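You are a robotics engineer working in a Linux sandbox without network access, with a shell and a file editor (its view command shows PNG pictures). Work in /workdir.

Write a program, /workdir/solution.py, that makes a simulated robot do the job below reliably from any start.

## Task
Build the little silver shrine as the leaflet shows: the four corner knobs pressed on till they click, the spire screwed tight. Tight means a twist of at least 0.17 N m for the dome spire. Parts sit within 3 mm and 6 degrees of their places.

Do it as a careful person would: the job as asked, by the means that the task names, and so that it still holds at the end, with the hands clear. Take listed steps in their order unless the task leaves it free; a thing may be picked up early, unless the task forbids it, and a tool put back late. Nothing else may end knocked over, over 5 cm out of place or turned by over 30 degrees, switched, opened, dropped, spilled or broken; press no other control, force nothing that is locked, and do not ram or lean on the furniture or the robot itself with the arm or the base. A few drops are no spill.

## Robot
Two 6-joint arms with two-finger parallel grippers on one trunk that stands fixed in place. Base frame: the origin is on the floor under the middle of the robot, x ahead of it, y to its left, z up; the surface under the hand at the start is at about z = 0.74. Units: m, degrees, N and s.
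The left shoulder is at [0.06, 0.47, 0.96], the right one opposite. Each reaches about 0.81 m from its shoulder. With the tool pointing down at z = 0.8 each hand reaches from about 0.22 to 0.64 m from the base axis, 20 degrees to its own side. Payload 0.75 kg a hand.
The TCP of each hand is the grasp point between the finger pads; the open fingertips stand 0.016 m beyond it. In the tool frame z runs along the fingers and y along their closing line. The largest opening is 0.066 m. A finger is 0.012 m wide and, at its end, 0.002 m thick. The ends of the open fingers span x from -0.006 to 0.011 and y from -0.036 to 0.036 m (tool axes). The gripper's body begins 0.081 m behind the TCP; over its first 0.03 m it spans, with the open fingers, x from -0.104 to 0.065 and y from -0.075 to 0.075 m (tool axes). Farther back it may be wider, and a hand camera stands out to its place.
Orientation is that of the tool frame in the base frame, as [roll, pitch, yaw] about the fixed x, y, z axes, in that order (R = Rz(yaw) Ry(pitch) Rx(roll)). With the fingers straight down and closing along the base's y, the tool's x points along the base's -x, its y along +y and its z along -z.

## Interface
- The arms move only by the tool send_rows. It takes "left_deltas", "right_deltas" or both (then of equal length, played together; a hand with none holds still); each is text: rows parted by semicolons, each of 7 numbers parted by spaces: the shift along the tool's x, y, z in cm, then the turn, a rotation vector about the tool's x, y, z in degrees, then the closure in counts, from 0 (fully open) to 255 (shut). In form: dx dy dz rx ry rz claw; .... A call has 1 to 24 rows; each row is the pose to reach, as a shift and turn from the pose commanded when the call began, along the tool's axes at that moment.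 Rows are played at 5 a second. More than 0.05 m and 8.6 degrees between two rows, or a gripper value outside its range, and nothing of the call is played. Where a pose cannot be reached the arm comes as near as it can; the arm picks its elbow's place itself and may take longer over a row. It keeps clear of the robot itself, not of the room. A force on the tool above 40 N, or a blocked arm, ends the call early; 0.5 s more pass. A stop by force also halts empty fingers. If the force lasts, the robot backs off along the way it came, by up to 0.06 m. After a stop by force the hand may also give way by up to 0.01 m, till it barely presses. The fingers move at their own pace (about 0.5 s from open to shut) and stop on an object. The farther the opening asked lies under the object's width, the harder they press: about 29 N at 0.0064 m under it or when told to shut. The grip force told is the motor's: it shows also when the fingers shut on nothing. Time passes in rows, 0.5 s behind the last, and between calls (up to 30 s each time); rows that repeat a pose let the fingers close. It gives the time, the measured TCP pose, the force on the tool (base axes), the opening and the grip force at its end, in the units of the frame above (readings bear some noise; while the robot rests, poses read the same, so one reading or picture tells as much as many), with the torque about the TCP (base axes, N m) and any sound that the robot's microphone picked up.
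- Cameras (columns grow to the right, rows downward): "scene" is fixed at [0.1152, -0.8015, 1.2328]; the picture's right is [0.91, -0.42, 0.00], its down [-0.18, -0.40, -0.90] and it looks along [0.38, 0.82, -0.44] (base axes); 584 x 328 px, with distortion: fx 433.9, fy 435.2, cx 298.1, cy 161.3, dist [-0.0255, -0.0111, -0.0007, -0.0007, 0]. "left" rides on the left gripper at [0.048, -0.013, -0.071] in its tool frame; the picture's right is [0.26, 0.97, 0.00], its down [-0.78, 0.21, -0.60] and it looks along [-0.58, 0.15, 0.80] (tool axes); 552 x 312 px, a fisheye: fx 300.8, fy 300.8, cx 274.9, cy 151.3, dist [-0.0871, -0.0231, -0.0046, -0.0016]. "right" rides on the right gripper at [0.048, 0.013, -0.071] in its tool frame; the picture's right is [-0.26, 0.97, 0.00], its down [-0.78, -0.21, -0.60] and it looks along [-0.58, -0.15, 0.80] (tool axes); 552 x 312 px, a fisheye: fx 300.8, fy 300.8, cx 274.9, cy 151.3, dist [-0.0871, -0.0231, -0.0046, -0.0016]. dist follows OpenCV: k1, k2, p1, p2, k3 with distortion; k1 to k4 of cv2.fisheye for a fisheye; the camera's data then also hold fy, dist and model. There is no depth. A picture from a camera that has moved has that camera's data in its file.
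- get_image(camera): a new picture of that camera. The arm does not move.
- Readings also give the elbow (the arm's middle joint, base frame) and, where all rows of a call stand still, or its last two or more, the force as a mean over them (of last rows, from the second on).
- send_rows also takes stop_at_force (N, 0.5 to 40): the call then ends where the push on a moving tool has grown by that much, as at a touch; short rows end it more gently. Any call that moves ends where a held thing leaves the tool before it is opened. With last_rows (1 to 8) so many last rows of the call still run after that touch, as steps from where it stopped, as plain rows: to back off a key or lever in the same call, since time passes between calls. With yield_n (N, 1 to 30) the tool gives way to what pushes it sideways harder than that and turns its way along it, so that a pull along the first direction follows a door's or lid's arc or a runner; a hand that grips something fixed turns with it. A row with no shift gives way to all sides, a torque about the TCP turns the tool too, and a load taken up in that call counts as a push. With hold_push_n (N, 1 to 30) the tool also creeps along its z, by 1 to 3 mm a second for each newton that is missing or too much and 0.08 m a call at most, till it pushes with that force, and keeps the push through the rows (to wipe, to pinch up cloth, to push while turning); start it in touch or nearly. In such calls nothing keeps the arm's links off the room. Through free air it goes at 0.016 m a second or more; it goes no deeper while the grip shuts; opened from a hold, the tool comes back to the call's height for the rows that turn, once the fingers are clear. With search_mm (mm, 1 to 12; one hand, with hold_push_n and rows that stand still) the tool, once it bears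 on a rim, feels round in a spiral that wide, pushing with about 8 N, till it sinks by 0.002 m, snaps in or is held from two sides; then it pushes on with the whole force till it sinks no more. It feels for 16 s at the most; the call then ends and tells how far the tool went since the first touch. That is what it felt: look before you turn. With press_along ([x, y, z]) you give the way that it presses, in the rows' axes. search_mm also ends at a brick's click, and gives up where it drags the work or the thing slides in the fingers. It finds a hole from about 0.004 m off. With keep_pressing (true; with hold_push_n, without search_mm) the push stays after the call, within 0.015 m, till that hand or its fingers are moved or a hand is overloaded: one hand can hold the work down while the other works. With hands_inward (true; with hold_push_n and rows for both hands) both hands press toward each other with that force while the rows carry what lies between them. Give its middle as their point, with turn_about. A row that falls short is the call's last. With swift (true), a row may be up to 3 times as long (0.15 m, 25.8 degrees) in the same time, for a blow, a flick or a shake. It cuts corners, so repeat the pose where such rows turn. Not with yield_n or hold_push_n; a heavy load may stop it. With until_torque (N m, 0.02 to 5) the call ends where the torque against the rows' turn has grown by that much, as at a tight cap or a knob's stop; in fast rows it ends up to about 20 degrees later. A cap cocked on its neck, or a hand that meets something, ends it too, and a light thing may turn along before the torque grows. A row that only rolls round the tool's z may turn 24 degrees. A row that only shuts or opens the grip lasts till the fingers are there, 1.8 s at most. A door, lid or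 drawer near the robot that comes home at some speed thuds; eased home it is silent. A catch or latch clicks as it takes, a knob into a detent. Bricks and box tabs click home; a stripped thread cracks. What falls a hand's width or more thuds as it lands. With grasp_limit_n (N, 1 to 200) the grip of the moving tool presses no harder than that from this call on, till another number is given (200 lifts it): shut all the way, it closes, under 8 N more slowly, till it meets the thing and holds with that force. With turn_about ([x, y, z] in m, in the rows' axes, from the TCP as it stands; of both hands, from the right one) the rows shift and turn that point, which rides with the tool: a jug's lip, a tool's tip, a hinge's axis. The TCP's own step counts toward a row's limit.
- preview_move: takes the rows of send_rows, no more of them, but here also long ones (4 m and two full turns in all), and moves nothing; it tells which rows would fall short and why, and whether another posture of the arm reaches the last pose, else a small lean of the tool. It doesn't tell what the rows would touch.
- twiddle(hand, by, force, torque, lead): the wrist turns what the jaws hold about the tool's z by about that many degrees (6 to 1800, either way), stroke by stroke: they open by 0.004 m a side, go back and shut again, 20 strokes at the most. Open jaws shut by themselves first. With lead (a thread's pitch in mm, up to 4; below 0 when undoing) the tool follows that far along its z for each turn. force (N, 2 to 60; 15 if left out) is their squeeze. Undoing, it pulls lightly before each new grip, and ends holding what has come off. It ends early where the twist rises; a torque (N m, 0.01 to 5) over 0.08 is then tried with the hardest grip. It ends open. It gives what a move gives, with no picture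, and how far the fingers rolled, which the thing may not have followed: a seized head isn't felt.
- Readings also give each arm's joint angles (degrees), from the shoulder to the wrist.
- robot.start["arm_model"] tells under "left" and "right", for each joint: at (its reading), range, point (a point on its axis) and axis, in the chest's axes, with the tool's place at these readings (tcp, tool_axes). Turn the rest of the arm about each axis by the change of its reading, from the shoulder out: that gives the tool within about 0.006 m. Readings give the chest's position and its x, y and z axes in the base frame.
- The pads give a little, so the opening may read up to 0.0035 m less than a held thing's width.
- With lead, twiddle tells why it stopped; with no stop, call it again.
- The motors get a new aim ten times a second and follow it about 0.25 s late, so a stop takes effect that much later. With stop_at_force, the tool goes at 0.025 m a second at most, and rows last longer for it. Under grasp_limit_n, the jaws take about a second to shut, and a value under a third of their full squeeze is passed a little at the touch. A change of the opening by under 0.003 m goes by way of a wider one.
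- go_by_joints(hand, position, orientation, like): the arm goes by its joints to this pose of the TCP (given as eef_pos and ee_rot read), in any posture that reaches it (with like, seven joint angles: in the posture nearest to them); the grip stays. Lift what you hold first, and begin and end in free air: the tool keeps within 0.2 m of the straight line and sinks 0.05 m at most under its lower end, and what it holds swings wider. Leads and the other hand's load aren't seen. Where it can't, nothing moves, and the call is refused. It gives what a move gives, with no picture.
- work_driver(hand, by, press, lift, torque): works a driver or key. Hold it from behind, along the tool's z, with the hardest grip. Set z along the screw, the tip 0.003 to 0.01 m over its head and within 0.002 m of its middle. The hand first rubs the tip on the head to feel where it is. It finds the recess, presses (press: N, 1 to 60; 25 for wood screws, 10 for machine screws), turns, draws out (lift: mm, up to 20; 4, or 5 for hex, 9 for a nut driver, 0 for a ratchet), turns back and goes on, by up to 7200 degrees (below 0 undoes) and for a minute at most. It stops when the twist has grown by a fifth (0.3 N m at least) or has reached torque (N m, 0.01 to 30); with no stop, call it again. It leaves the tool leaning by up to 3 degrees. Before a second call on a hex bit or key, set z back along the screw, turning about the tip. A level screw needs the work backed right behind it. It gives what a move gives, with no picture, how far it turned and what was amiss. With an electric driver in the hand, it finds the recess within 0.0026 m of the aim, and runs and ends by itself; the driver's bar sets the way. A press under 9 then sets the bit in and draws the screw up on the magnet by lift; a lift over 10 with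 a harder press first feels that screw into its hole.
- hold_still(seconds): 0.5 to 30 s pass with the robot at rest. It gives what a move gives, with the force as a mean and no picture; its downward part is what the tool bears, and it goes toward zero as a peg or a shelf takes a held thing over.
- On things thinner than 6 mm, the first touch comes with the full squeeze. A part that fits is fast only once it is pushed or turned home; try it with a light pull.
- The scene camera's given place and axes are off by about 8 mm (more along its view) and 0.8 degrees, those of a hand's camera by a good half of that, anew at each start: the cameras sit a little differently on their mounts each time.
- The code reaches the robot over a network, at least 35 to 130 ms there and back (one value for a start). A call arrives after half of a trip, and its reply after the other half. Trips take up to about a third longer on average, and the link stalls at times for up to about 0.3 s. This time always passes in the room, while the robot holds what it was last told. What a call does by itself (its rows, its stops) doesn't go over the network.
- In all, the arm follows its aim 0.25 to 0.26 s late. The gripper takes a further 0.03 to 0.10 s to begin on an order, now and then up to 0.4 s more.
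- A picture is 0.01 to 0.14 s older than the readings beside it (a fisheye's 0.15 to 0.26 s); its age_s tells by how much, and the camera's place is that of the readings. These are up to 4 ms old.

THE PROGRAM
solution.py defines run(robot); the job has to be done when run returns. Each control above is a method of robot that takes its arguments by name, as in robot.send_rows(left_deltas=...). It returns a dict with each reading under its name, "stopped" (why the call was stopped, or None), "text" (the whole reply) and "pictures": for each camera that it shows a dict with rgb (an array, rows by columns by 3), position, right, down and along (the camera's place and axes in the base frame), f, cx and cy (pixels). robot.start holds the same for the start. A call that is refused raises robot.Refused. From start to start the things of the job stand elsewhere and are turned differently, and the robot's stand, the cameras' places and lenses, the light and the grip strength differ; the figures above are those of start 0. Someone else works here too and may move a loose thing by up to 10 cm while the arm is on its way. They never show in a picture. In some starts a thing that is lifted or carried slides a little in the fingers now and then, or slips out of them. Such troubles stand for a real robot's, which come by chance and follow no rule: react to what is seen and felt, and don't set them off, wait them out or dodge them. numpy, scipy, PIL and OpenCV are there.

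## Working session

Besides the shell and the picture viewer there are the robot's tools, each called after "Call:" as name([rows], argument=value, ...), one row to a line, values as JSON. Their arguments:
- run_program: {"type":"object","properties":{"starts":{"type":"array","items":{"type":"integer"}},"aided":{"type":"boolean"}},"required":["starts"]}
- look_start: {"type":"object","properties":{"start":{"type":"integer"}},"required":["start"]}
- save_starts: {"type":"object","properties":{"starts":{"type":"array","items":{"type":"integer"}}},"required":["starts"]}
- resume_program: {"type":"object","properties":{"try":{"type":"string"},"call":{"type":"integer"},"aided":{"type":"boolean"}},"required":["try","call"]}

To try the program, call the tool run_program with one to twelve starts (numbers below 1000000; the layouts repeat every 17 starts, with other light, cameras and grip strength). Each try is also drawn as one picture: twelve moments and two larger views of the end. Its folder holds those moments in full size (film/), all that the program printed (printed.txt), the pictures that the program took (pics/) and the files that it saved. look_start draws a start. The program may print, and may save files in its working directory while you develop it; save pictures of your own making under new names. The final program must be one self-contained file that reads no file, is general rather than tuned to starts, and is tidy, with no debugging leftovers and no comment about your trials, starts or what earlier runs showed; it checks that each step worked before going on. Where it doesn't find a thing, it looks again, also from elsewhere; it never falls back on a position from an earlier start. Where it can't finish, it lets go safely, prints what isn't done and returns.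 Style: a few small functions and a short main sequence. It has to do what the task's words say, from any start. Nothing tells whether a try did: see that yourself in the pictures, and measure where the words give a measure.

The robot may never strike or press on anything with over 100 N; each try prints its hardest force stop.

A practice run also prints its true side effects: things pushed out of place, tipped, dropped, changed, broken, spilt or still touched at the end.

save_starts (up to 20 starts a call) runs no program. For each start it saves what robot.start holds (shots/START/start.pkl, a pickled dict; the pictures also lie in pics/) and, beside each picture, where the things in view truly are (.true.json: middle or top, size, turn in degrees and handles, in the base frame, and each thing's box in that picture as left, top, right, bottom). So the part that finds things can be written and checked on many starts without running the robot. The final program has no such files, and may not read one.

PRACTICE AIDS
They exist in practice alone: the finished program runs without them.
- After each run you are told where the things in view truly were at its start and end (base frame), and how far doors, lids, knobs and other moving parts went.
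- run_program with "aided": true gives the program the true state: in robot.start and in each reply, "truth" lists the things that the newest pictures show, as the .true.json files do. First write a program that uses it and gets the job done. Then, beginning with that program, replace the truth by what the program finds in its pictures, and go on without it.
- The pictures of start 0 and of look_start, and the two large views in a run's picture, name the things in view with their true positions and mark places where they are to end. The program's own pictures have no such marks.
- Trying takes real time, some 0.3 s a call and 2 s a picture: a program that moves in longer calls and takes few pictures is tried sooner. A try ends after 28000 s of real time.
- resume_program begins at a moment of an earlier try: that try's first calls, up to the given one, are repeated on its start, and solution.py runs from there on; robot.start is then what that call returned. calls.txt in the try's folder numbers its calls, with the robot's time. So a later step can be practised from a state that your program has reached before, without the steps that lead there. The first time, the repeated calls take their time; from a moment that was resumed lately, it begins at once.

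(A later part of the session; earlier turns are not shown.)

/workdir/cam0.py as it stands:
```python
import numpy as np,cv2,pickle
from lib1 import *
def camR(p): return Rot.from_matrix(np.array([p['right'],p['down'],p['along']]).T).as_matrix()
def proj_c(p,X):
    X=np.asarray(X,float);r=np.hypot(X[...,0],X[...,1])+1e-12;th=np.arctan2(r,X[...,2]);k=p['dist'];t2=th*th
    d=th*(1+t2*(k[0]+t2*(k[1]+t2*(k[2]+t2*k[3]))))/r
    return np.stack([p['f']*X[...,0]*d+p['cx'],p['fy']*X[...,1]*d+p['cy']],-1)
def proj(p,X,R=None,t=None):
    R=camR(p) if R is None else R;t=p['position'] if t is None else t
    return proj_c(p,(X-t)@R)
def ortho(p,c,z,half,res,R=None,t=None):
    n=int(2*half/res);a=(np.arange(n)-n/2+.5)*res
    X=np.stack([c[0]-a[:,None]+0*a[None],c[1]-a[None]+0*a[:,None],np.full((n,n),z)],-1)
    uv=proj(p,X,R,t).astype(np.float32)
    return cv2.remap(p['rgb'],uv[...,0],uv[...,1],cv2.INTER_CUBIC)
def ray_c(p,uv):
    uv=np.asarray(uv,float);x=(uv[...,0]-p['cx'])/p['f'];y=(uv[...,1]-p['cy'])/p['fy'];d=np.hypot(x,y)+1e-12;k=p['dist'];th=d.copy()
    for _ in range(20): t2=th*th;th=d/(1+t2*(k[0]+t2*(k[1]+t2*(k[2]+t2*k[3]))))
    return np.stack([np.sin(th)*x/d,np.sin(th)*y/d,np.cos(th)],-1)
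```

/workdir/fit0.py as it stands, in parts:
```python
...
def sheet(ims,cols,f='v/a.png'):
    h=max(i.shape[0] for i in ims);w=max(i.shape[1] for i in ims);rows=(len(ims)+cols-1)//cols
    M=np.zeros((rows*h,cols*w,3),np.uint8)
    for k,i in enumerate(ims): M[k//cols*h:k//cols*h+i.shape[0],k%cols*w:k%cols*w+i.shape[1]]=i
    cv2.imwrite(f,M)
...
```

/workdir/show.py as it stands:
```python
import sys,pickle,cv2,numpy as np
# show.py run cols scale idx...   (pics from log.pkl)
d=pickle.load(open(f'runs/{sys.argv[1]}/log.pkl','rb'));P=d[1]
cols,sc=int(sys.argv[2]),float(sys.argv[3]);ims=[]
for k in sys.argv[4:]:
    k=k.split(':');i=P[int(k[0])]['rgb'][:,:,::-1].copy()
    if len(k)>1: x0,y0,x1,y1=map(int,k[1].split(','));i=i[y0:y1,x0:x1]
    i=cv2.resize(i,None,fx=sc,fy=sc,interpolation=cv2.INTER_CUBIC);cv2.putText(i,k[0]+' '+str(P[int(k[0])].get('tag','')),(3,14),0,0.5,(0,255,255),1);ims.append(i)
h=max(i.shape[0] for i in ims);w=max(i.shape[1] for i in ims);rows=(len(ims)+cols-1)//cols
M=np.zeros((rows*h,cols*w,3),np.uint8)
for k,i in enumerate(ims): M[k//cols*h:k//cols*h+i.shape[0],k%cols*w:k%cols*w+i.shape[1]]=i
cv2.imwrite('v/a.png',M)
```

```bash
cd /workdir; export OMP_NUM_THREADS=1; cat > e7.py <<'E'
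from fit0 import *
ims=[]
for run,ks in((3,(8,60)),(19,(20,66)),(38,(12,58)),(57,(30,62)),(76,(14,70)),(95,(22,56))):
    L,P=pickle.load(open(f'runs/006_start{run}/log.pkl','rb'))
    for k in ks:
        im=P[k]['rgb'];f=im.astype(np.float32)+6;R,G,B=f.transpose(2,0,1)
        y=np.log(G/B);r=np.log(R/G)
        m=np.dstack([np.clip((y-.3)*255/1.0,0,255)]*3).astype(np.uint8)
        ims+= [im[...,::-1],m]
sheet(ims,4)
E
python3 e7.py
```

```text
(no output)
```

View /workdir/v/a.png

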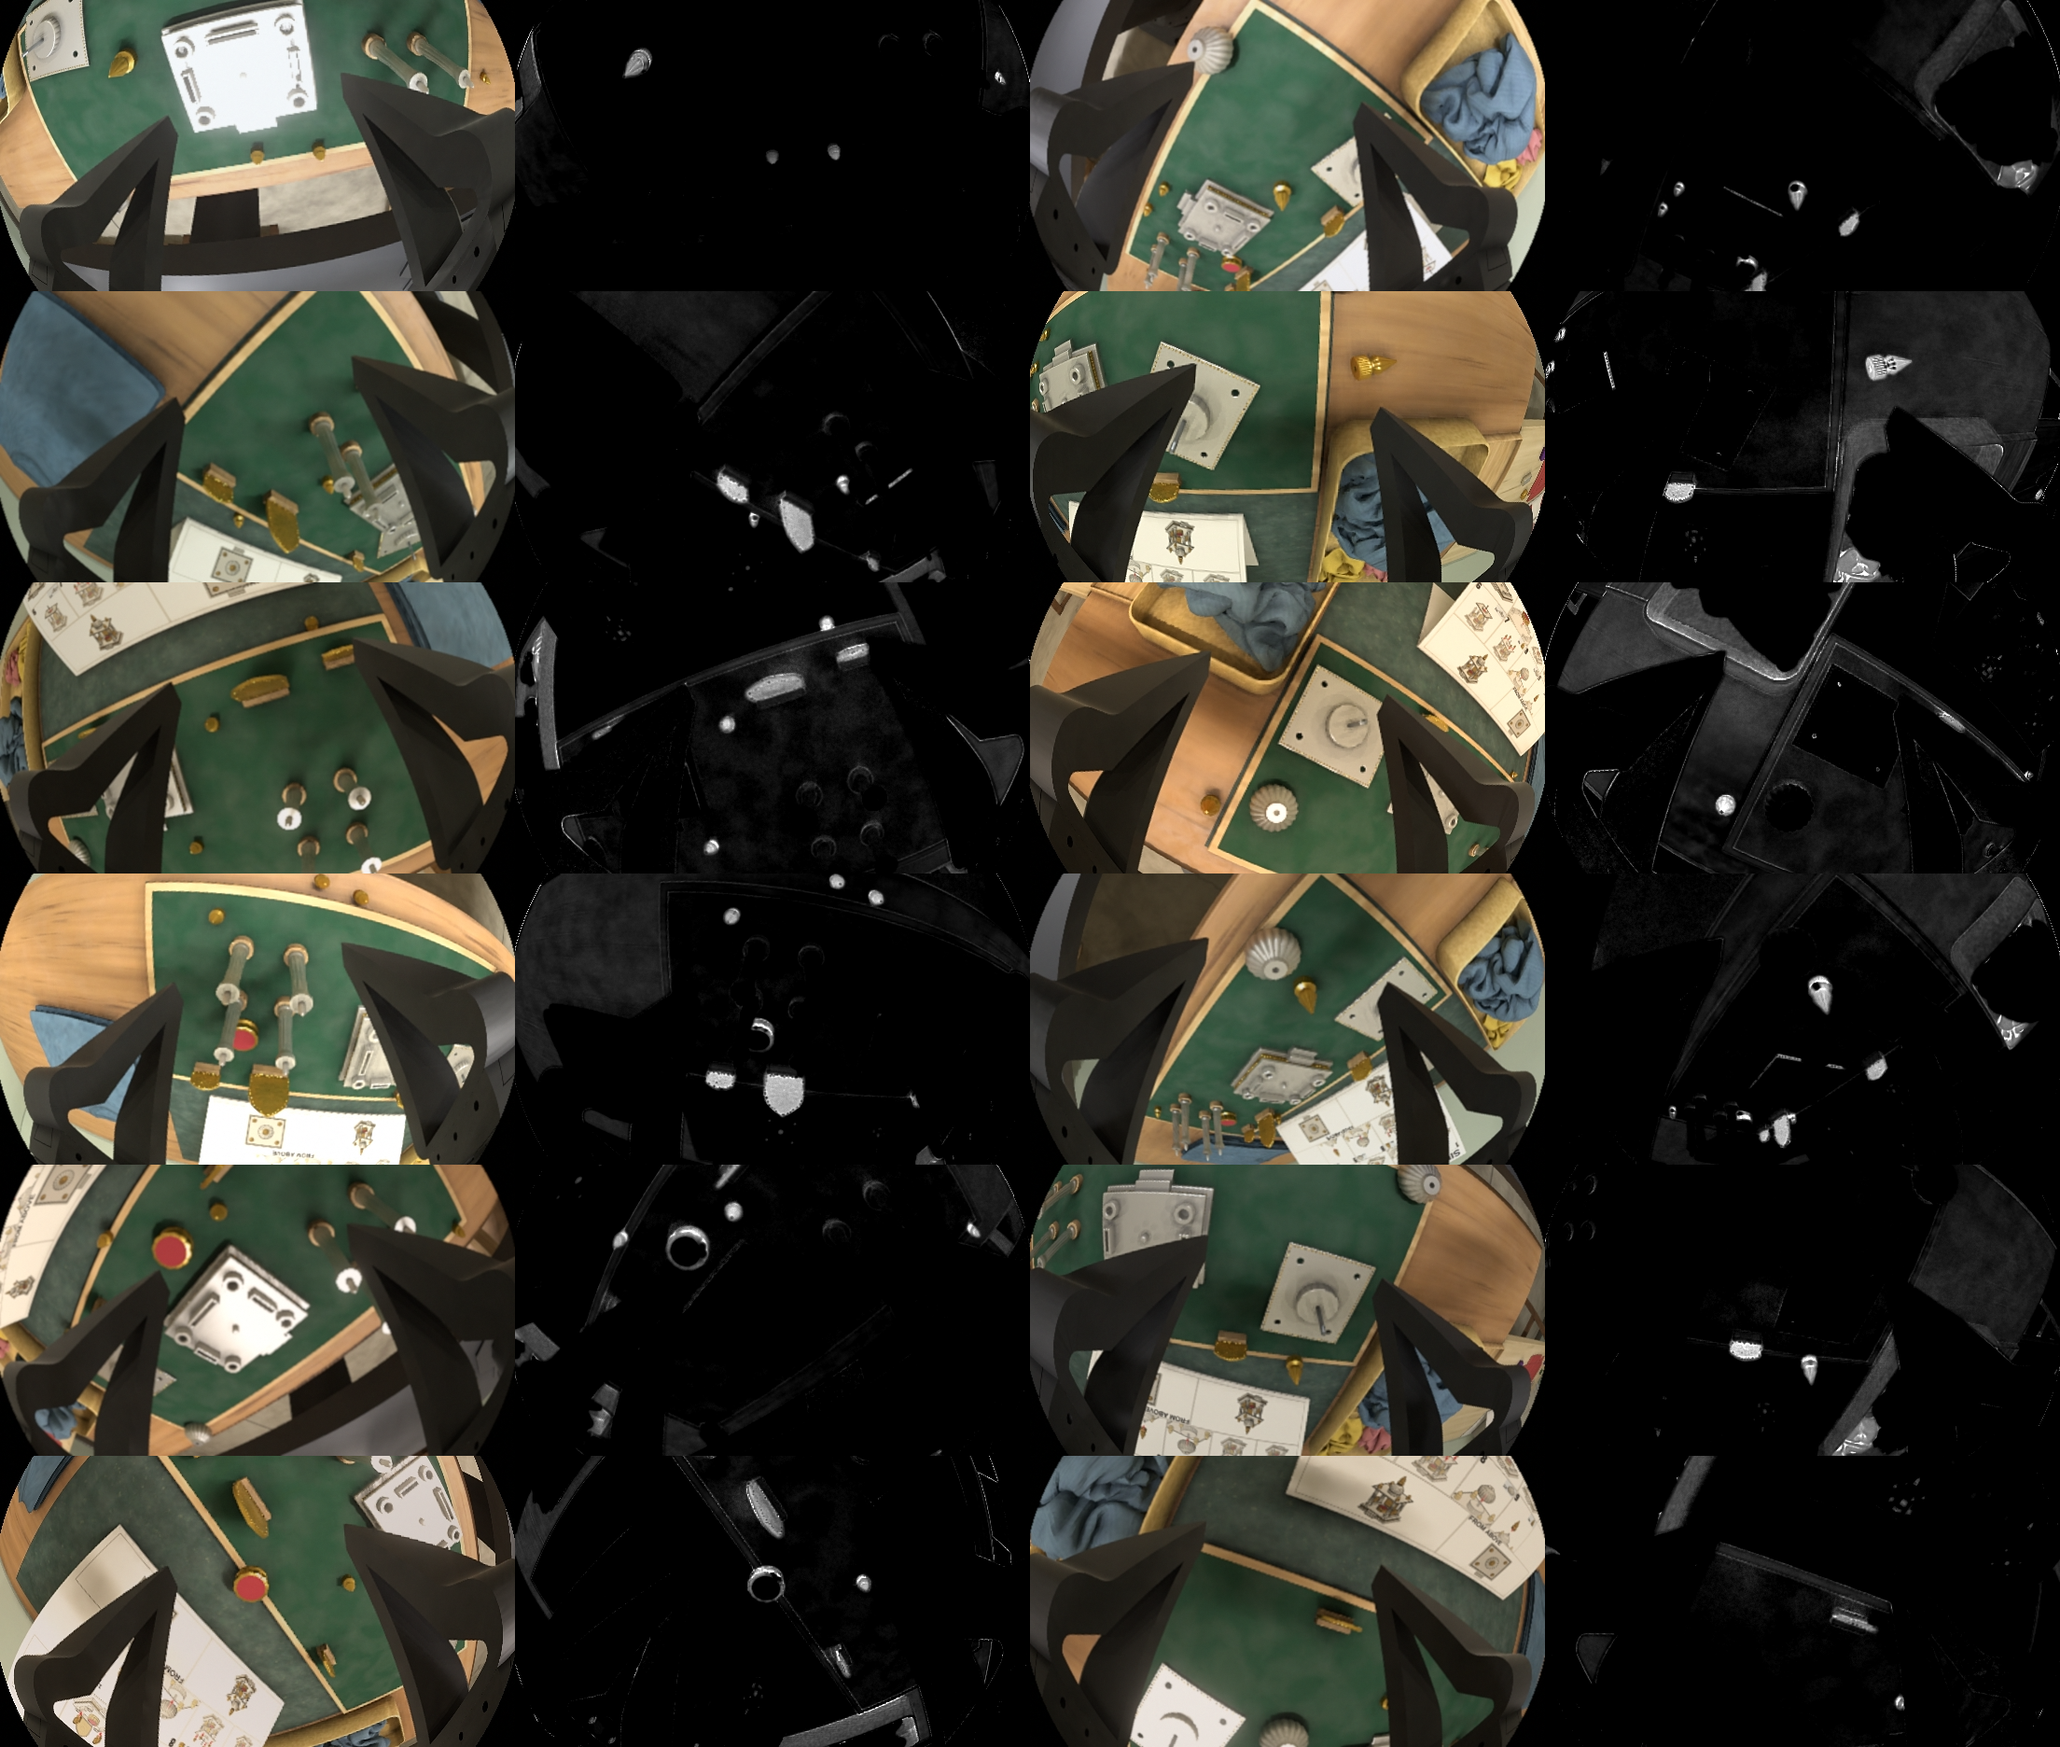

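```bash
cd /workdir; export OMP_NUM_THREADS=1
python3 show.py 005_start3 3 1.2 19 20 21 22 23 24 25 26 27 28 29 30 35 36 37 38 39 40
```

```text
(no output)
```

View /workdir/v/a.png

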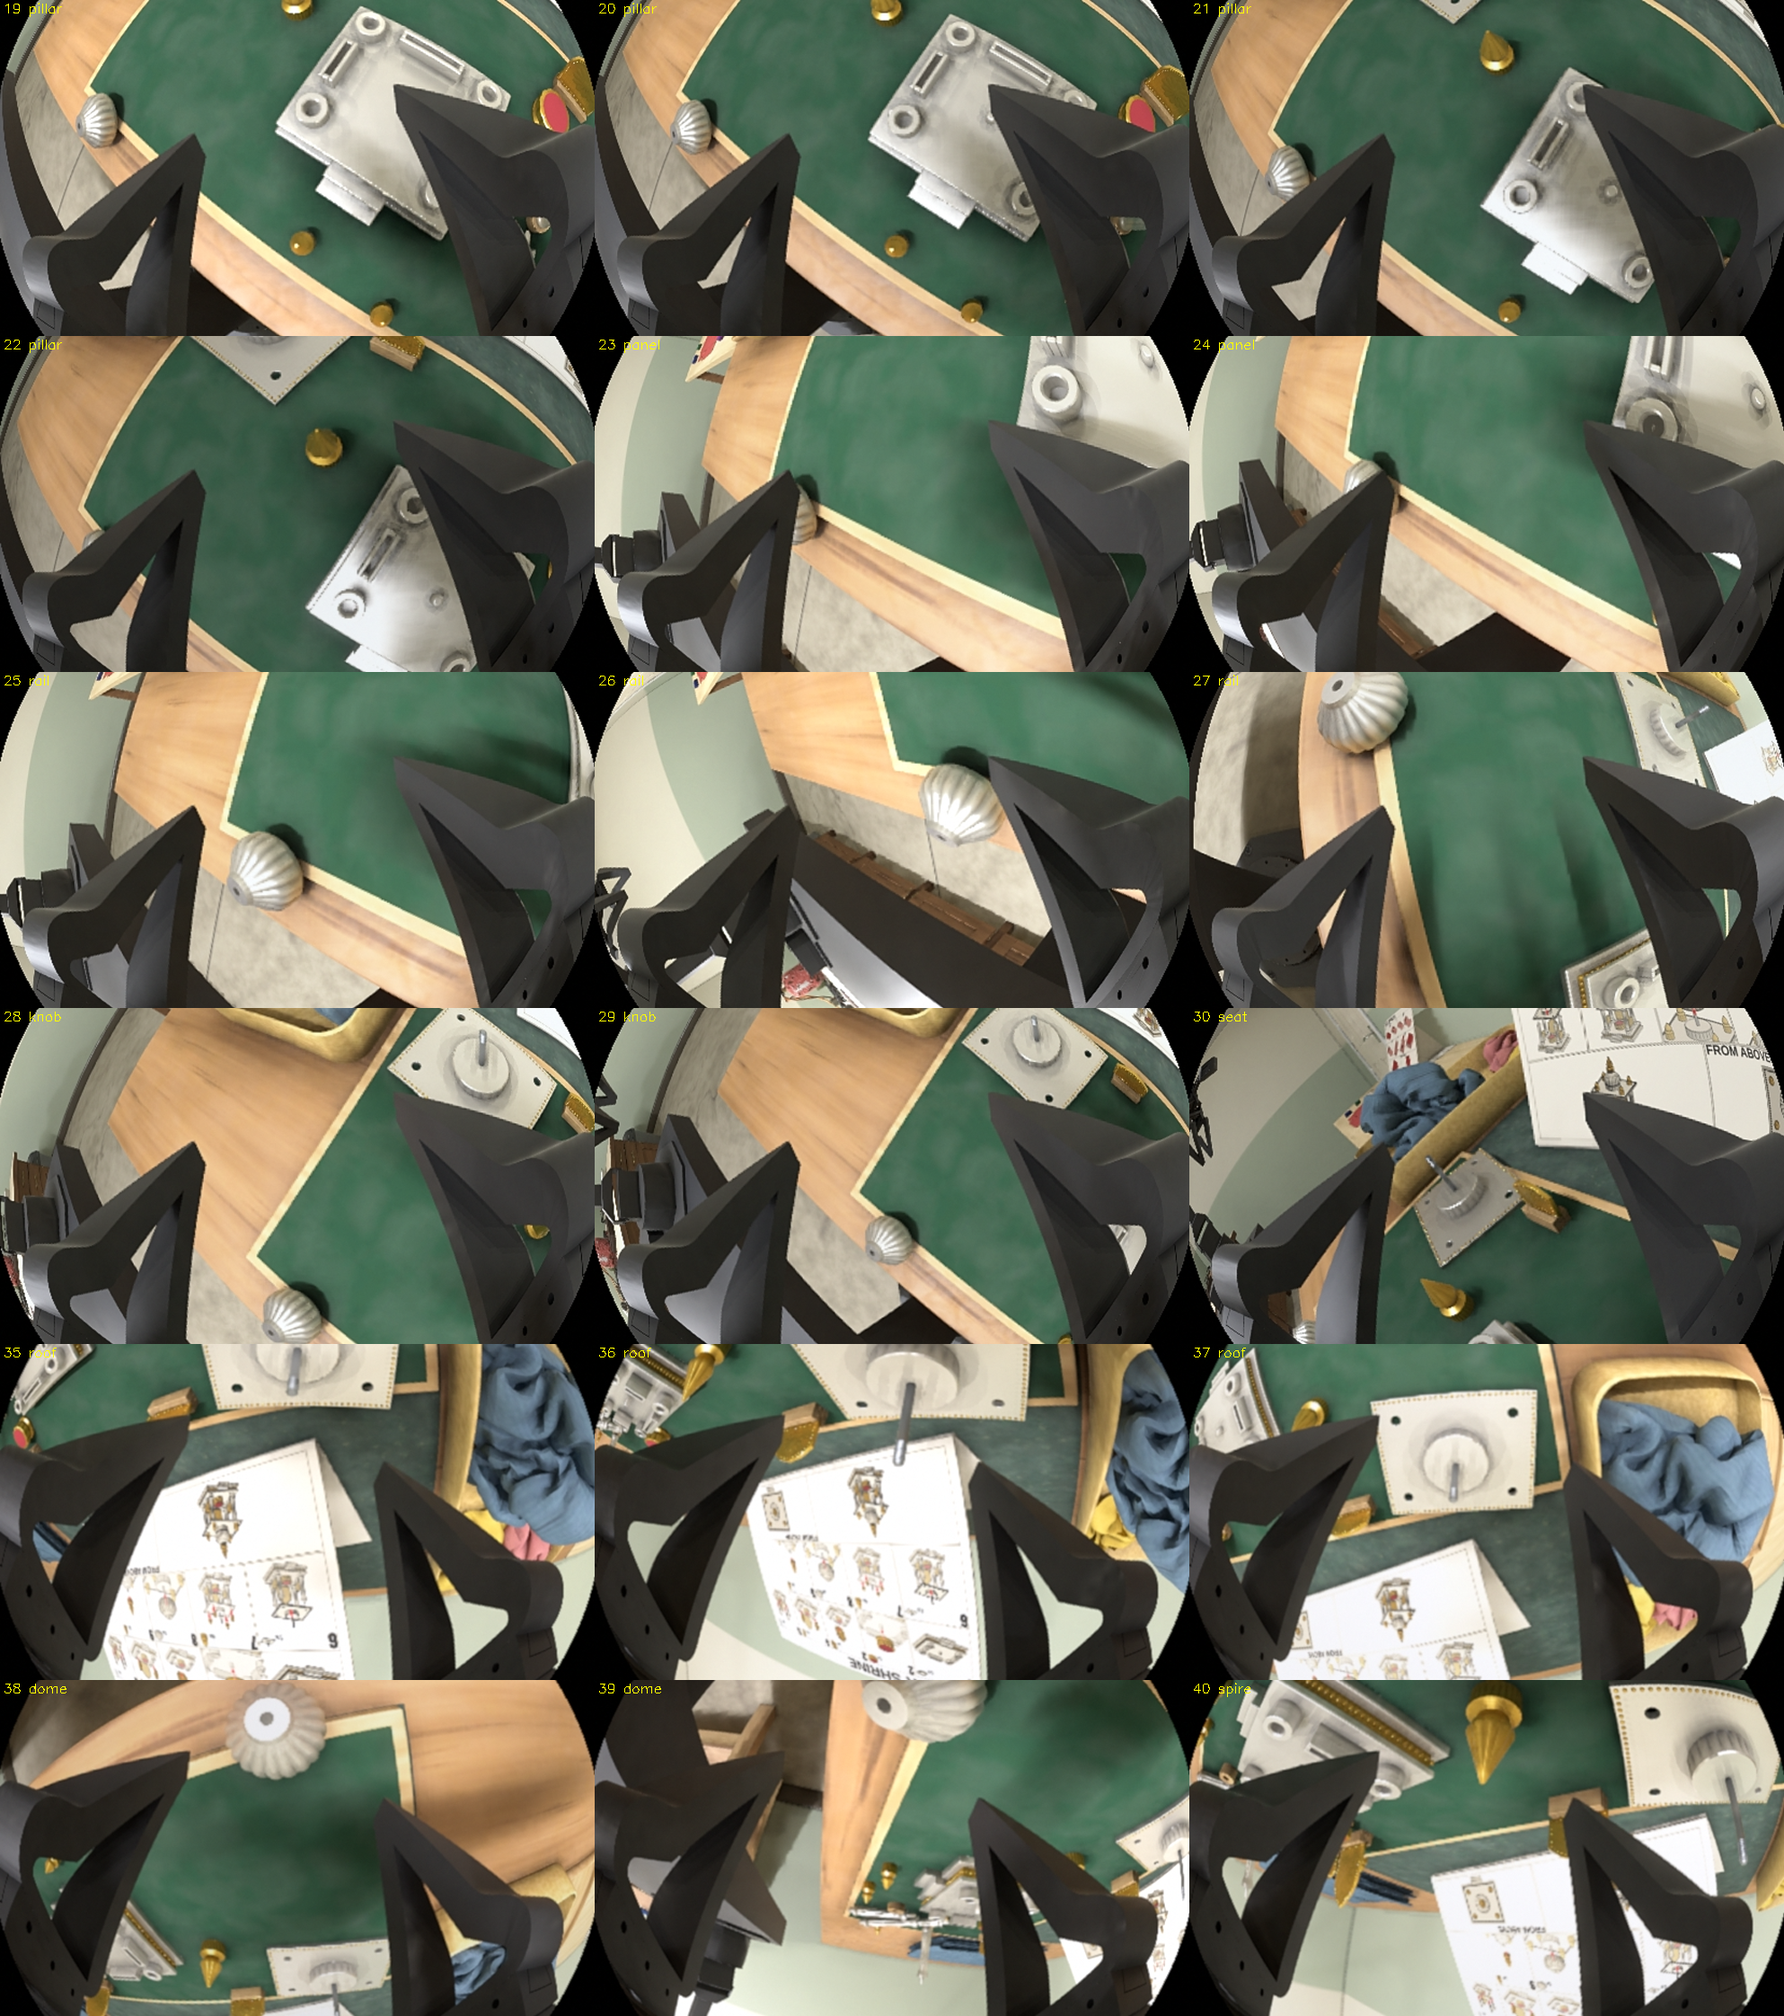

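```bash
mkdir -p /workdir/src; cd /workdir/src; cat > a_geometry.py <<'E'
"""Builds the little silver shrine with two arms, guided by the hand cameras."""
import cv2
import numpy as np
from scipy.optimize import least_squares
from scipy.spatial import ConvexHull
from scipy.spatial.transform import Rotation

MM = 1e-3
DEG = np.pi / 180
X, Y, Z = np.eye(3)
TRAY_TOP = 0.752
TABLE_TOP = 0.740


class Trouble(Exception):
    """A step did not work."""


# ---------------------------------------------------------------- geometry
# A pose is a 4 x 4 matrix. Lengths are in m, except in the parts' drawings (mm).

def turn(vector):
    pose = np.eye(4)
    pose[:3, :3] = cv2.Rodrigues(np.asarray(vector, float))[0]
    return pose


def shift(vector):
    pose = np.eye(4)
    pose[:3, 3] = vector
    return pose


def turn_of(pose):
    return Rotation.from_matrix(pose[:3, :3]).as_rotvec()


def inverse(pose):
    return np.linalg.inv(pose)


def apply(pose, points):
    return points @ pose[:3, :3].T + pose[:3, 3]


def length(vectors):
    return np.linalg.norm(vectors, axis=-1)


def unit(vectors):
    return vectors / (length(vectors)[..., None] + 1e-12)


def nudge(pose, step):
    """The pose shifted by step[:3] and turned about its origin by step[3:]."""
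    moved = turn(step[3:]) @ pose
    moved[:3, 3] = pose[:3, 3] + step[:3]
    return moved


def step_to(start, goal):
    """The step that nudges start onto goal."""
    return np.r_[goal[:3, 3] - start[:3, 3], turn_of(goal @ inverse(start))]


def pointing_down(yaw, lean=0.0, toward=0.0):
    """A tool orientation whose fingertips lean out in the compass direction toward."""
    axis = np.array([np.sin(toward), -np.cos(toward), 0])
    return turn(lean * axis) @ turn(yaw * Z) @ turn(np.pi * Y)

E
cat > b_shapes.py <<'E'

# ------------------------------------------------------------------ shapes

def ring(radius, z, x=0, y=0, corners=24):
    angles = np.arange(corners) * 2 * np.pi / corners
    return np.c_[x + radius * np.cos(angles), y + radius * np.sin(angles), np.full(corners, z)]


def rectangle(half_x, half_y, z, x=0, y=0):
    return np.array([[-1, -1, 0], [1, -1, 0], [1, 1, 0], [-1, 1, 0]]) * [half_x, half_y, 0] + [x, y, z]


def block(half_x, half_y, low, high, x=0, y=0):
    return np.vstack([rectangle(half_x, half_y, z, x, y) for z in (low, high)])


def lathe(*profile, x=0, y=0):
    return np.vstack([ring(radius, z, x, y) for radius, z in profile])


def plate(half_thickness, *profile):
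    return np.array([[side * half, face * half_thickness, z]
                     for half, z in profile for side in (-1, 1) for face in (-1, 1)])


def hull_edges(points):
    """The edges of a convex solid, each with the normals of its two faces."""
    hull = ConvexHull(points)
    normals = hull.equations[:, :3]
    for face, corners in enumerate(hull.simplices):
        for corner, other in enumerate(hull.neighbors[face]):
            if other > face and normals[face] @ normals[other] < 0.99999:
                yield *points[np.delete(corners, corner)], normals[face], normals[other]


class Shape:
    """Convex solids, and marks on their top faces, sampled along their edges."""

    def __init__(self, colour, solids, marks=(), spacing=1.5, creases=False):
        self.colour, self.creases = colour, creases
        self.solids = [np.asarray(points, float) * MM for points in solids]
        self.planes = [np.unique(ConvexHull(points).equations.round(6), axis=0) for points in self.solids]
        edges = [(*edge, False) for points in self.solids for edge in hull_edges(points)]
        edges += [(a * MM, b * MM, Z, Z, True) for loop in marks for a, b in zip(loop, np.roll(loop, 1, 0))]
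        samples = []
        for a, b, first, second, mark in edges:
            span = length(b - a) / (spacing * MM)
            count = max(1, round(span))
            for share in (np.arange(count) + 0.5) / count:
                sharp = mark or (creases and first @ second < 0.85)
                samples.append((a + share * (b - a), unit(b - a), first, second, sharp, span / count))
        self.points, self.along, self.first, self.second, self.sharp, self.weight = map(np.array, zip(*samples))

    def crossing(self, eye, points):
        """Which sight lines meet the shape before their point, and which behind it."""
        before, behind = np.zeros((2, len(points)), bool)
        for planes in self.planes:
            height = points @ planes[:, :3].T + planes[:, 3] + 0.1 * MM
            slope = (eye - points) @ planes[:, :3].T + 1e-15
            reach = -height / slope
            enter = np.where(slope < 0, reach, -np.inf).max(1)
            leave = np.where(slope > 0, reach, 1).min(1)
            before |= np.maximum(enter, 0) < leave
            behind |= enter < np.minimum(leave, 0)
        return before, behind

    def edges_seen(self, eye):
        """The samples that show as edges from the eye, and which of them are outline."""
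        sight = eye - self.points
        first, second = (sight * self.first).sum(1) > 0, (sight * self.second).sum(1) > 0
        index = np.flatnonzero((first != second) | (self.sharp & first))
        hidden, backed = self.crossing(eye, self.points[index])
        outline = (first != second)[index] & ~backed
        keep = ~hidden & (outline | self.sharp[index] | self.creases)
        return index[keep], outline[keep]

E
cat > d_arm.py <<'E'

# -------------------------------------------------------------------- arms

UPPER_ARM, ELBOW_OFFSET, FOREARM, HAND = 0.3059, 11.31 * DEG, 0.300, 0.1997
JOINT_RANGE = np.array([[-165, -100, 24, -165, 12, -168], [165, 67, 172, 165, 122, 168]]) * DEG
JOINT_SAG = np.array([0, 1.15, 0.45, 0, 0, 0]) * DEG
JOINT_FRICTION = np.array([0.16, 1.1, 0.55, 0.25, 0.33, 0.25]) * DEG
FULL_OPENING = 0.0661


class Arm:
    """One arm. Its poses are true ones: the readings put right by the joints' offsets."""

    def __init__(self, robot, side):
        self.robot, self.side = robot, side
        self.sign = 1 if side == "right" else -1
        self.shoulder = np.add(robot.start["arm_model"][side]["point"][1], robot.start["chest position"])
        self.offsets = np.array([0, 1.0, 0, 0, 0, 0]) * DEG
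        self.base_error = np.zeros(3)
        self.mount = nominal_mount(self.sign)
        self.claw = 0
        self.aim = None
        self.note(robot.start)

    def forward(self, q):
        elbow = UPPER_ARM * np.array([np.sin(q[1] + ELBOW_OFFSET), 0, np.cos(q[1] + ELBOW_OFFSET)])
        return (shift(self.shoulder) @ turn(q[0] * Z) @ shift(elbow) @ turn((q[1] + q[2]) * Y)
                @ shift(FOREARM * Z) @ turn(q[3] * Z) @ turn(q[4] * Y) @ turn(q[5] * Z) @ shift(HAND * Z))

    def backward(self, pose):
        wrist = pose[:3, 3] - HAND * pose[:3, 2] - self.shoulder
        cosine = (wrist @ wrist - UPPER_ARM ** 2 - FOREARM ** 2) / (2 * UPPER_ARM * FOREARM)
        bend = np.arccos(np.clip(cosine, -1, 1))
        swing = np.arctan2(wrist[1], wrist[0])
        upper = (np.arctan2(length(wrist[:2]), wrist[2])
                 - np.arctan2(FOREARM * np.sin(bend), UPPER_ARM + FOREARM * np.cos(bend)))
        rest = (turn(swing * Z) @ turn((upper + bend) * Y)).T @ pose
        return np.array([swing, upper - ELBOW_OFFSET, bend + ELBOW_OFFSET, np.arctan2(rest[1, 2], rest[0, 2]),
                         np.arccos(np.clip(rest[2, 2], -1, 1)), np.arctan2(rest[2, 1], -rest[2, 0])])

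    def true_pose(self, q):
        return shift(self.base_error) @ self.forward(q + self.offsets)

    def joints_for(self, pose):
        return self.backward(shift(-self.base_error) @ pose) - self.offsets

    def room(self, pose):
        """How far the nearest joint is from its limit at this pose; below zero, it is out of reach."""
        q = self.joints_for(pose)
        return min((q - JOINT_RANGE[0]).min(), (JOINT_RANGE[1] - q).min())

    def note(self, reply):
        self.reply = reply
        pose = shift(reply[self.side + "_eef_pos"])
        pose[:3, :3] = Rotation.from_euler("xyz", reply[self.side + "_ee_rot"], degrees=True).as_matrix()
        self.q = self.backward(pose)
        self.tool = self.true_pose(self.q)
        self.opening = reply[self.side + "_gripper_width"]
        self.force = np.array(reply[self.side + "_contact_force"])
        return reply

    def take_aim(self, q=None):
        """Gives the motors an absolute aim, as the rows count from an aim that a stop leaves unknown."""
        self.aim = self.q - JOINT_SAG if q is None else q
        pose = self.forward(self.aim)
        angles = Rotation.from_matrix(pose[:3, :3]).as_euler("xyz", degrees=True)
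        self.note(self.robot.go_by_joints(hand=self.side, position=pose[:3, 3].tolist(), orientation=angles.tolist()))

    def send(self, aims, **options):
        """Plays motor aims as rows, and tells whether the call ran to its end."""
        origin = inverse(self.forward(self.aim))
        steps = [origin @ self.forward(q) for q in aims]
        rows = [" ".join(f"{value:.4f}" for value in (*step[:3, 3] * 100, *turn_of(step) / DEG)) for step in steps]
        text = ";".join(f"{row} {self.claw}" for row in rows)
        reply = self.note(self.robot.send_rows(**{self.side + "_deltas": text}, **options))
        self.aim = aims[-1]
        return not reply["stopped"]

    def follow(self, path, rest=0, **options):
        """Moves through joint angles, aiming beyond them by what sag and friction hold back."""
        if self.aim is None:
            self.take_aim()
        aims, lag = [self.aim], self.q - self.aim
        for before, q in zip([self.q] + list(path), path):
            way = np.sign(q - before)
            needed = JOINT_SAG - way * JOINT_FRICTION
            lag = np.where((abs(q - before) > 0.03 * DEG) & (way * (lag - needed) > 0), needed, lag)
            step = step_to(self.forward(aims[-1]), self.forward(q - lag))
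            pieces = int(max(length(step[:3]) / 0.046, length(step[3:]) / (8 * DEG))) + 1
            aims += list(np.linspace(aims[-1], q - lag, pieces + 1)[1:])
        aims = aims[1:] + aims[-1:] * rest
        return all(self.send(aims[first:first + 24], **options) for first in range(0, len(aims), 24))

    def swing(self, goal, **options):
        """Goes to a pose, straight in joint angles."""
        q = self.joints_for(goal)
        poses = [self.forward(angles) for angles in np.linspace(self.q, q, 9)]
        steps = np.array([step_to(a, b) for a, b in zip(poses, poses[1:])])
        count = int(8 * max(length(steps[:, :3]).max() / 0.04, length(steps[:, 3:]).max() / (7.5 * DEG))) + 1
        return self.follow(np.linspace(self.q, q, count + 1)[1:], **options)

    def slide(self, goal, pace=0.02, **options):
        """Goes to a pose on a straight line, by pace a row."""
        step = step_to(self.tool, goal)
        count = int(max(length(step[:3]) / pace, length(step[3:]) / (6 * DEG))) + 1
        return self.follow([self.joints_for(nudge(self.tool, step * k / count)) for k in range(1, count + 1)], **options)

    def set_opening(self, opening, **options):
        self.claw = int(np.clip(round(255 * (1 - opening / FULL_OPENING)), 0, 255))
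        self.follow([self.q], **options)

    def look(self):
        return Picture(self.robot.get_image(camera=self.side)["pictures"][self.side], self)

E
cat > c_vision.py <<'E'

# ------------------------------------------------------------------ vision

def nominal_mount(sign):
    """A hand camera's pose in its tool's frame."""
    axes = np.array([[-0.2565 * sign, 0.9665, 0], [-0.7758, -0.2058 * sign, -0.5965], [-0.5765, -0.153 * sign, 0.8026]])
    pose = shift([0.048, 0.013 * sign, -0.071])
    pose[:3, :3] = Rotation.from_matrix(axes.T).as_matrix()
    return pose


# Sections of a finger in the tool's frame (mm): z, lowest x, highest x, and y from the pad's plane, inner and outer.
FINGER = np.array([[16, -2, 7.7, 0, 1.9], [-32, -18, 17, 4.8, 22.9], [-62, -30, 28, 3, 42]])


def finger_corners(opening, side, sections=FINGER):
    return np.array([[x * MM, side * (opening / 2 + y * MM), z * MM]
                     for z, *rest in sections for x in rest[:2] for y in rest[2:]])


class Picture:
    """A hand camera's picture, with where it was taken and what its pixels are made of."""

    def __init__(self, data, arm):
        self.arm, self.q, self.opening = arm, arm.q, arm.opening
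        self.pixels = np.asarray(data["rgb"], np.uint8)
        self.focal = np.array([data["f"], data["fy"]])
        self.centre = np.array([data["cx"], data["cy"]])
        self.distortion = np.r_[data["dist"][::-1], 1]
        self.size = np.array(self.pixels.shape[1::-1])

    @property
    def pose(self):
        return self.arm.true_pose(self.q) @ self.arm.mount

    def project(self, points):
        """The pixels of points given in the camera's frame."""
        radius = length(points[..., :2]) + 1e-12
        angle = np.minimum(np.arctan2(radius, points[..., 2]), 1.25)
        scale = angle * np.polyval(self.distortion, angle ** 2) / radius
        return points[..., :2] * scale[..., None] * self.focal + self.centre

    def rays(self, pixels):
        """The sight lines of pixels, in the camera's frame."""
        plane = (pixels - self.centre) / self.focal
        angles = np.linspace(0, 1.25, 200)
        angle = np.interp(length(plane), angles * np.polyval(self.distortion, angles ** 2), angles)[..., None]
        return np.concatenate([np.sin(angle) * unit(plane), np.cos(angle)], -1)

E
cd ..; cat > build.py <<'E'
import sys,glob
# build.py [extra files...]  -> solution.py (src/[a-y]*.py + extras) ; also lib.py without extras
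base=''.join(open(f).read() for f in sorted(glob.glob('/workdir/src/[a-y]_*.py')))
open('/workdir/lib.py','w').write(base)
if len(sys.argv)>1 and sys.argv[1]=='lib':sys.exit()
open('/workdir/solution.py','w').write(base+''.join('\n'+open(f).read() for f in sys.argv[1:]))
E
python3 build.py lib; cat > t5.py <<'E'
from lib import *
import pickle
np.set_printoptions(precision=3,suppress=True,linewidth=200)
class R: start=pickle.load(open('shots/0/start.pkl','rb'))
for side in('right','left'):
    a=Arm(R,side);print(a.shoulder,a.q/DEG,R.start[side+'_joint angles'],a.forward(a.q)[:3,3])
L,P=pickle.load(open('runs/006_start3/log.pkl','rb'))
for side in('right','left'):
    a=Arm(R,side);E=[]
    for l in L:
        a.note(l['r']);E.append(a.q/DEG*[a.sign,1,1,a.sign,1,a.sign]-np.array(l['r'][side+'_joint angles'])[[0,1,3,4,5,6]])
    print(np.mean(E,0),np.std(E,0))
E
python3 t5.py
```

```text
[ 0.06 -0.47  0.96] [ 9.009  1.106 85.675  0.093 93.811  8.915] [9.0, 1.1, 0.0, 85.6, 0.1, 93.8, 8.9] [ 0.418 -0.413  1.076]
[0.06 0.47 0.96] [-57.45   46.433  29.776  -0.045 104.65  -57.358] [57.5, 46.5, 0.0, 29.8, 0.1, 104.6, 57.4] [0.354 0.009 0.995]
[-0.003 -0.051  0.057 -0.002 -0.026  0.04 ] [0.042 0.042 0.052 0.048 0.063 0.052]
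[-0.021 -0.065  0.087 -0.015 -0.032  0.016] [0.029 0.037 0.046 0.064 0.058 0.065]
```

```bash
cd /workdir; export OMP_NUM_THREADS=1; cat > t6.py <<'E'
from lib import *
import pickle
np.set_printoptions(precision=2,suppress=True,linewidth=200)
ims=[]
for run in(3,19,38,57,76,95):
  L,P=pickle.load(open(f'runs/006_start{run}/log.pkl','rb'))
  for ks in(range(7,47),range(54,74)):
    H=np.zeros((120,150));F=[];G=[]
    for k in ks:
        f=cv2.blur(P[k]['rgb'].astype(np.float32),(3,3));l=np.log(f+6);a=l[...,0]-l[...,1];b=l[...,1]-l[...,2];ok=f.max(2)>25
        H+=np.histogram2d(a[ok],b[ok],(120,150),((-1.2,1.2),(-.6,2.4)))[0]
        y,x=(slice(235,290),slice(140,170)) if P[k]['side']=='right' else (slice(235,290),slice(385,410))
        F.append([np.median(a[y,x]),np.median(b[y,x]),np.median(f[y,x,1])]);g=(a<-.35)&(b>.15)&ok;G.append([np.median(a[g]),np.median(b[g]),np.median(f[g,1])])
    print(run,P[k]['side'],'finger',np.median(F,0),np.std(F,0),'felt',np.median(G,0),np.std(G,0))
    im=cv2.resize((np.log1p(H)/np.log1p(H.max())*255).astype(np.uint8),None,fx=3,fy=3,interpolation=0);im=cv2.applyColorMap(im,cv2.COLORMAP_JET)
    for v in np.arange(-1,2.4,.5):cv2.line(im,(int((v+.6)*150),0),(int((v+.6)*150),360),(255,255,255));cv2.line(im,(0,int((v+1.2)*150)),(450,int((v+1.2)*150)),(255,255,255))
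    ims.append(im)
cv2.imwrite('v/a.png',np.vstack([np.hstack(ims[i:i+4]) for i in(0,4,8)]))
E
python3 t6.py
```

```text
3 right finger [ 0.03  0.09 38.22] [0.01 0.02 6.15] felt [-0.4   0.23 99.67] [ 0.   0.  10.5]
3 left finger [ 0.04  0.1  35.56] [ 0.02  0.04 10.03] felt [-0.4   0.24 99.89] [0.   0.   9.22]
19 right finger [ 0.01  0.16 24.94] [0.02 0.04 6.27] felt [-0.4   0.28 76.28] [0.   0.01 6.92]
19 left finger [ 0.03  0.18 27.22] [0.02 0.03 4.85] felt [-0.4   0.3  77.33] [0.   0.   6.76]
38 right finger [ 0.09  0.21 26.5 ] [0.03 0.03 3.98] felt [-0.39  0.36 77.89] [0.01 0.   8.3 ]
38 left finger [ 0.14  0.26 31.94] [0.03 0.03 3.56] felt [-0.37  0.4  80.72] [0.  0.  4.8]
57 right finger [ 0.05  0.15 38.94] [0.02 0.04 7.49] felt [ -0.4    0.29 101.19] [0.   0.   8.92]
57 left finger [ 0.05  0.16 31.39] [0.03 0.03 5.7 ] felt [-0.4   0.28 77.89] [0.   0.01 7.68]
76 right finger [ 0.1   0.18 29.72] [0.02 0.02 4.5 ] felt [-0.38  0.31 70.61] [0.01 0.   5.73]
76 left finger [ 0.05  0.14 25.11] [0.02 0.02 4.21] felt [-0.4   0.27 74.78] [0.   0.   5.53]
95 right finger [ 0.11  0.18 31.67] [0.01 0.02 5.05] felt [-0.38  0.33 78.89] [0.   0.   8.99]
95 left finger [ 0.1   0.19 32.44] [0.03 0.03 5.11] felt [-0.39  0.32 76.28] [0.   0.01 5.41]
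```

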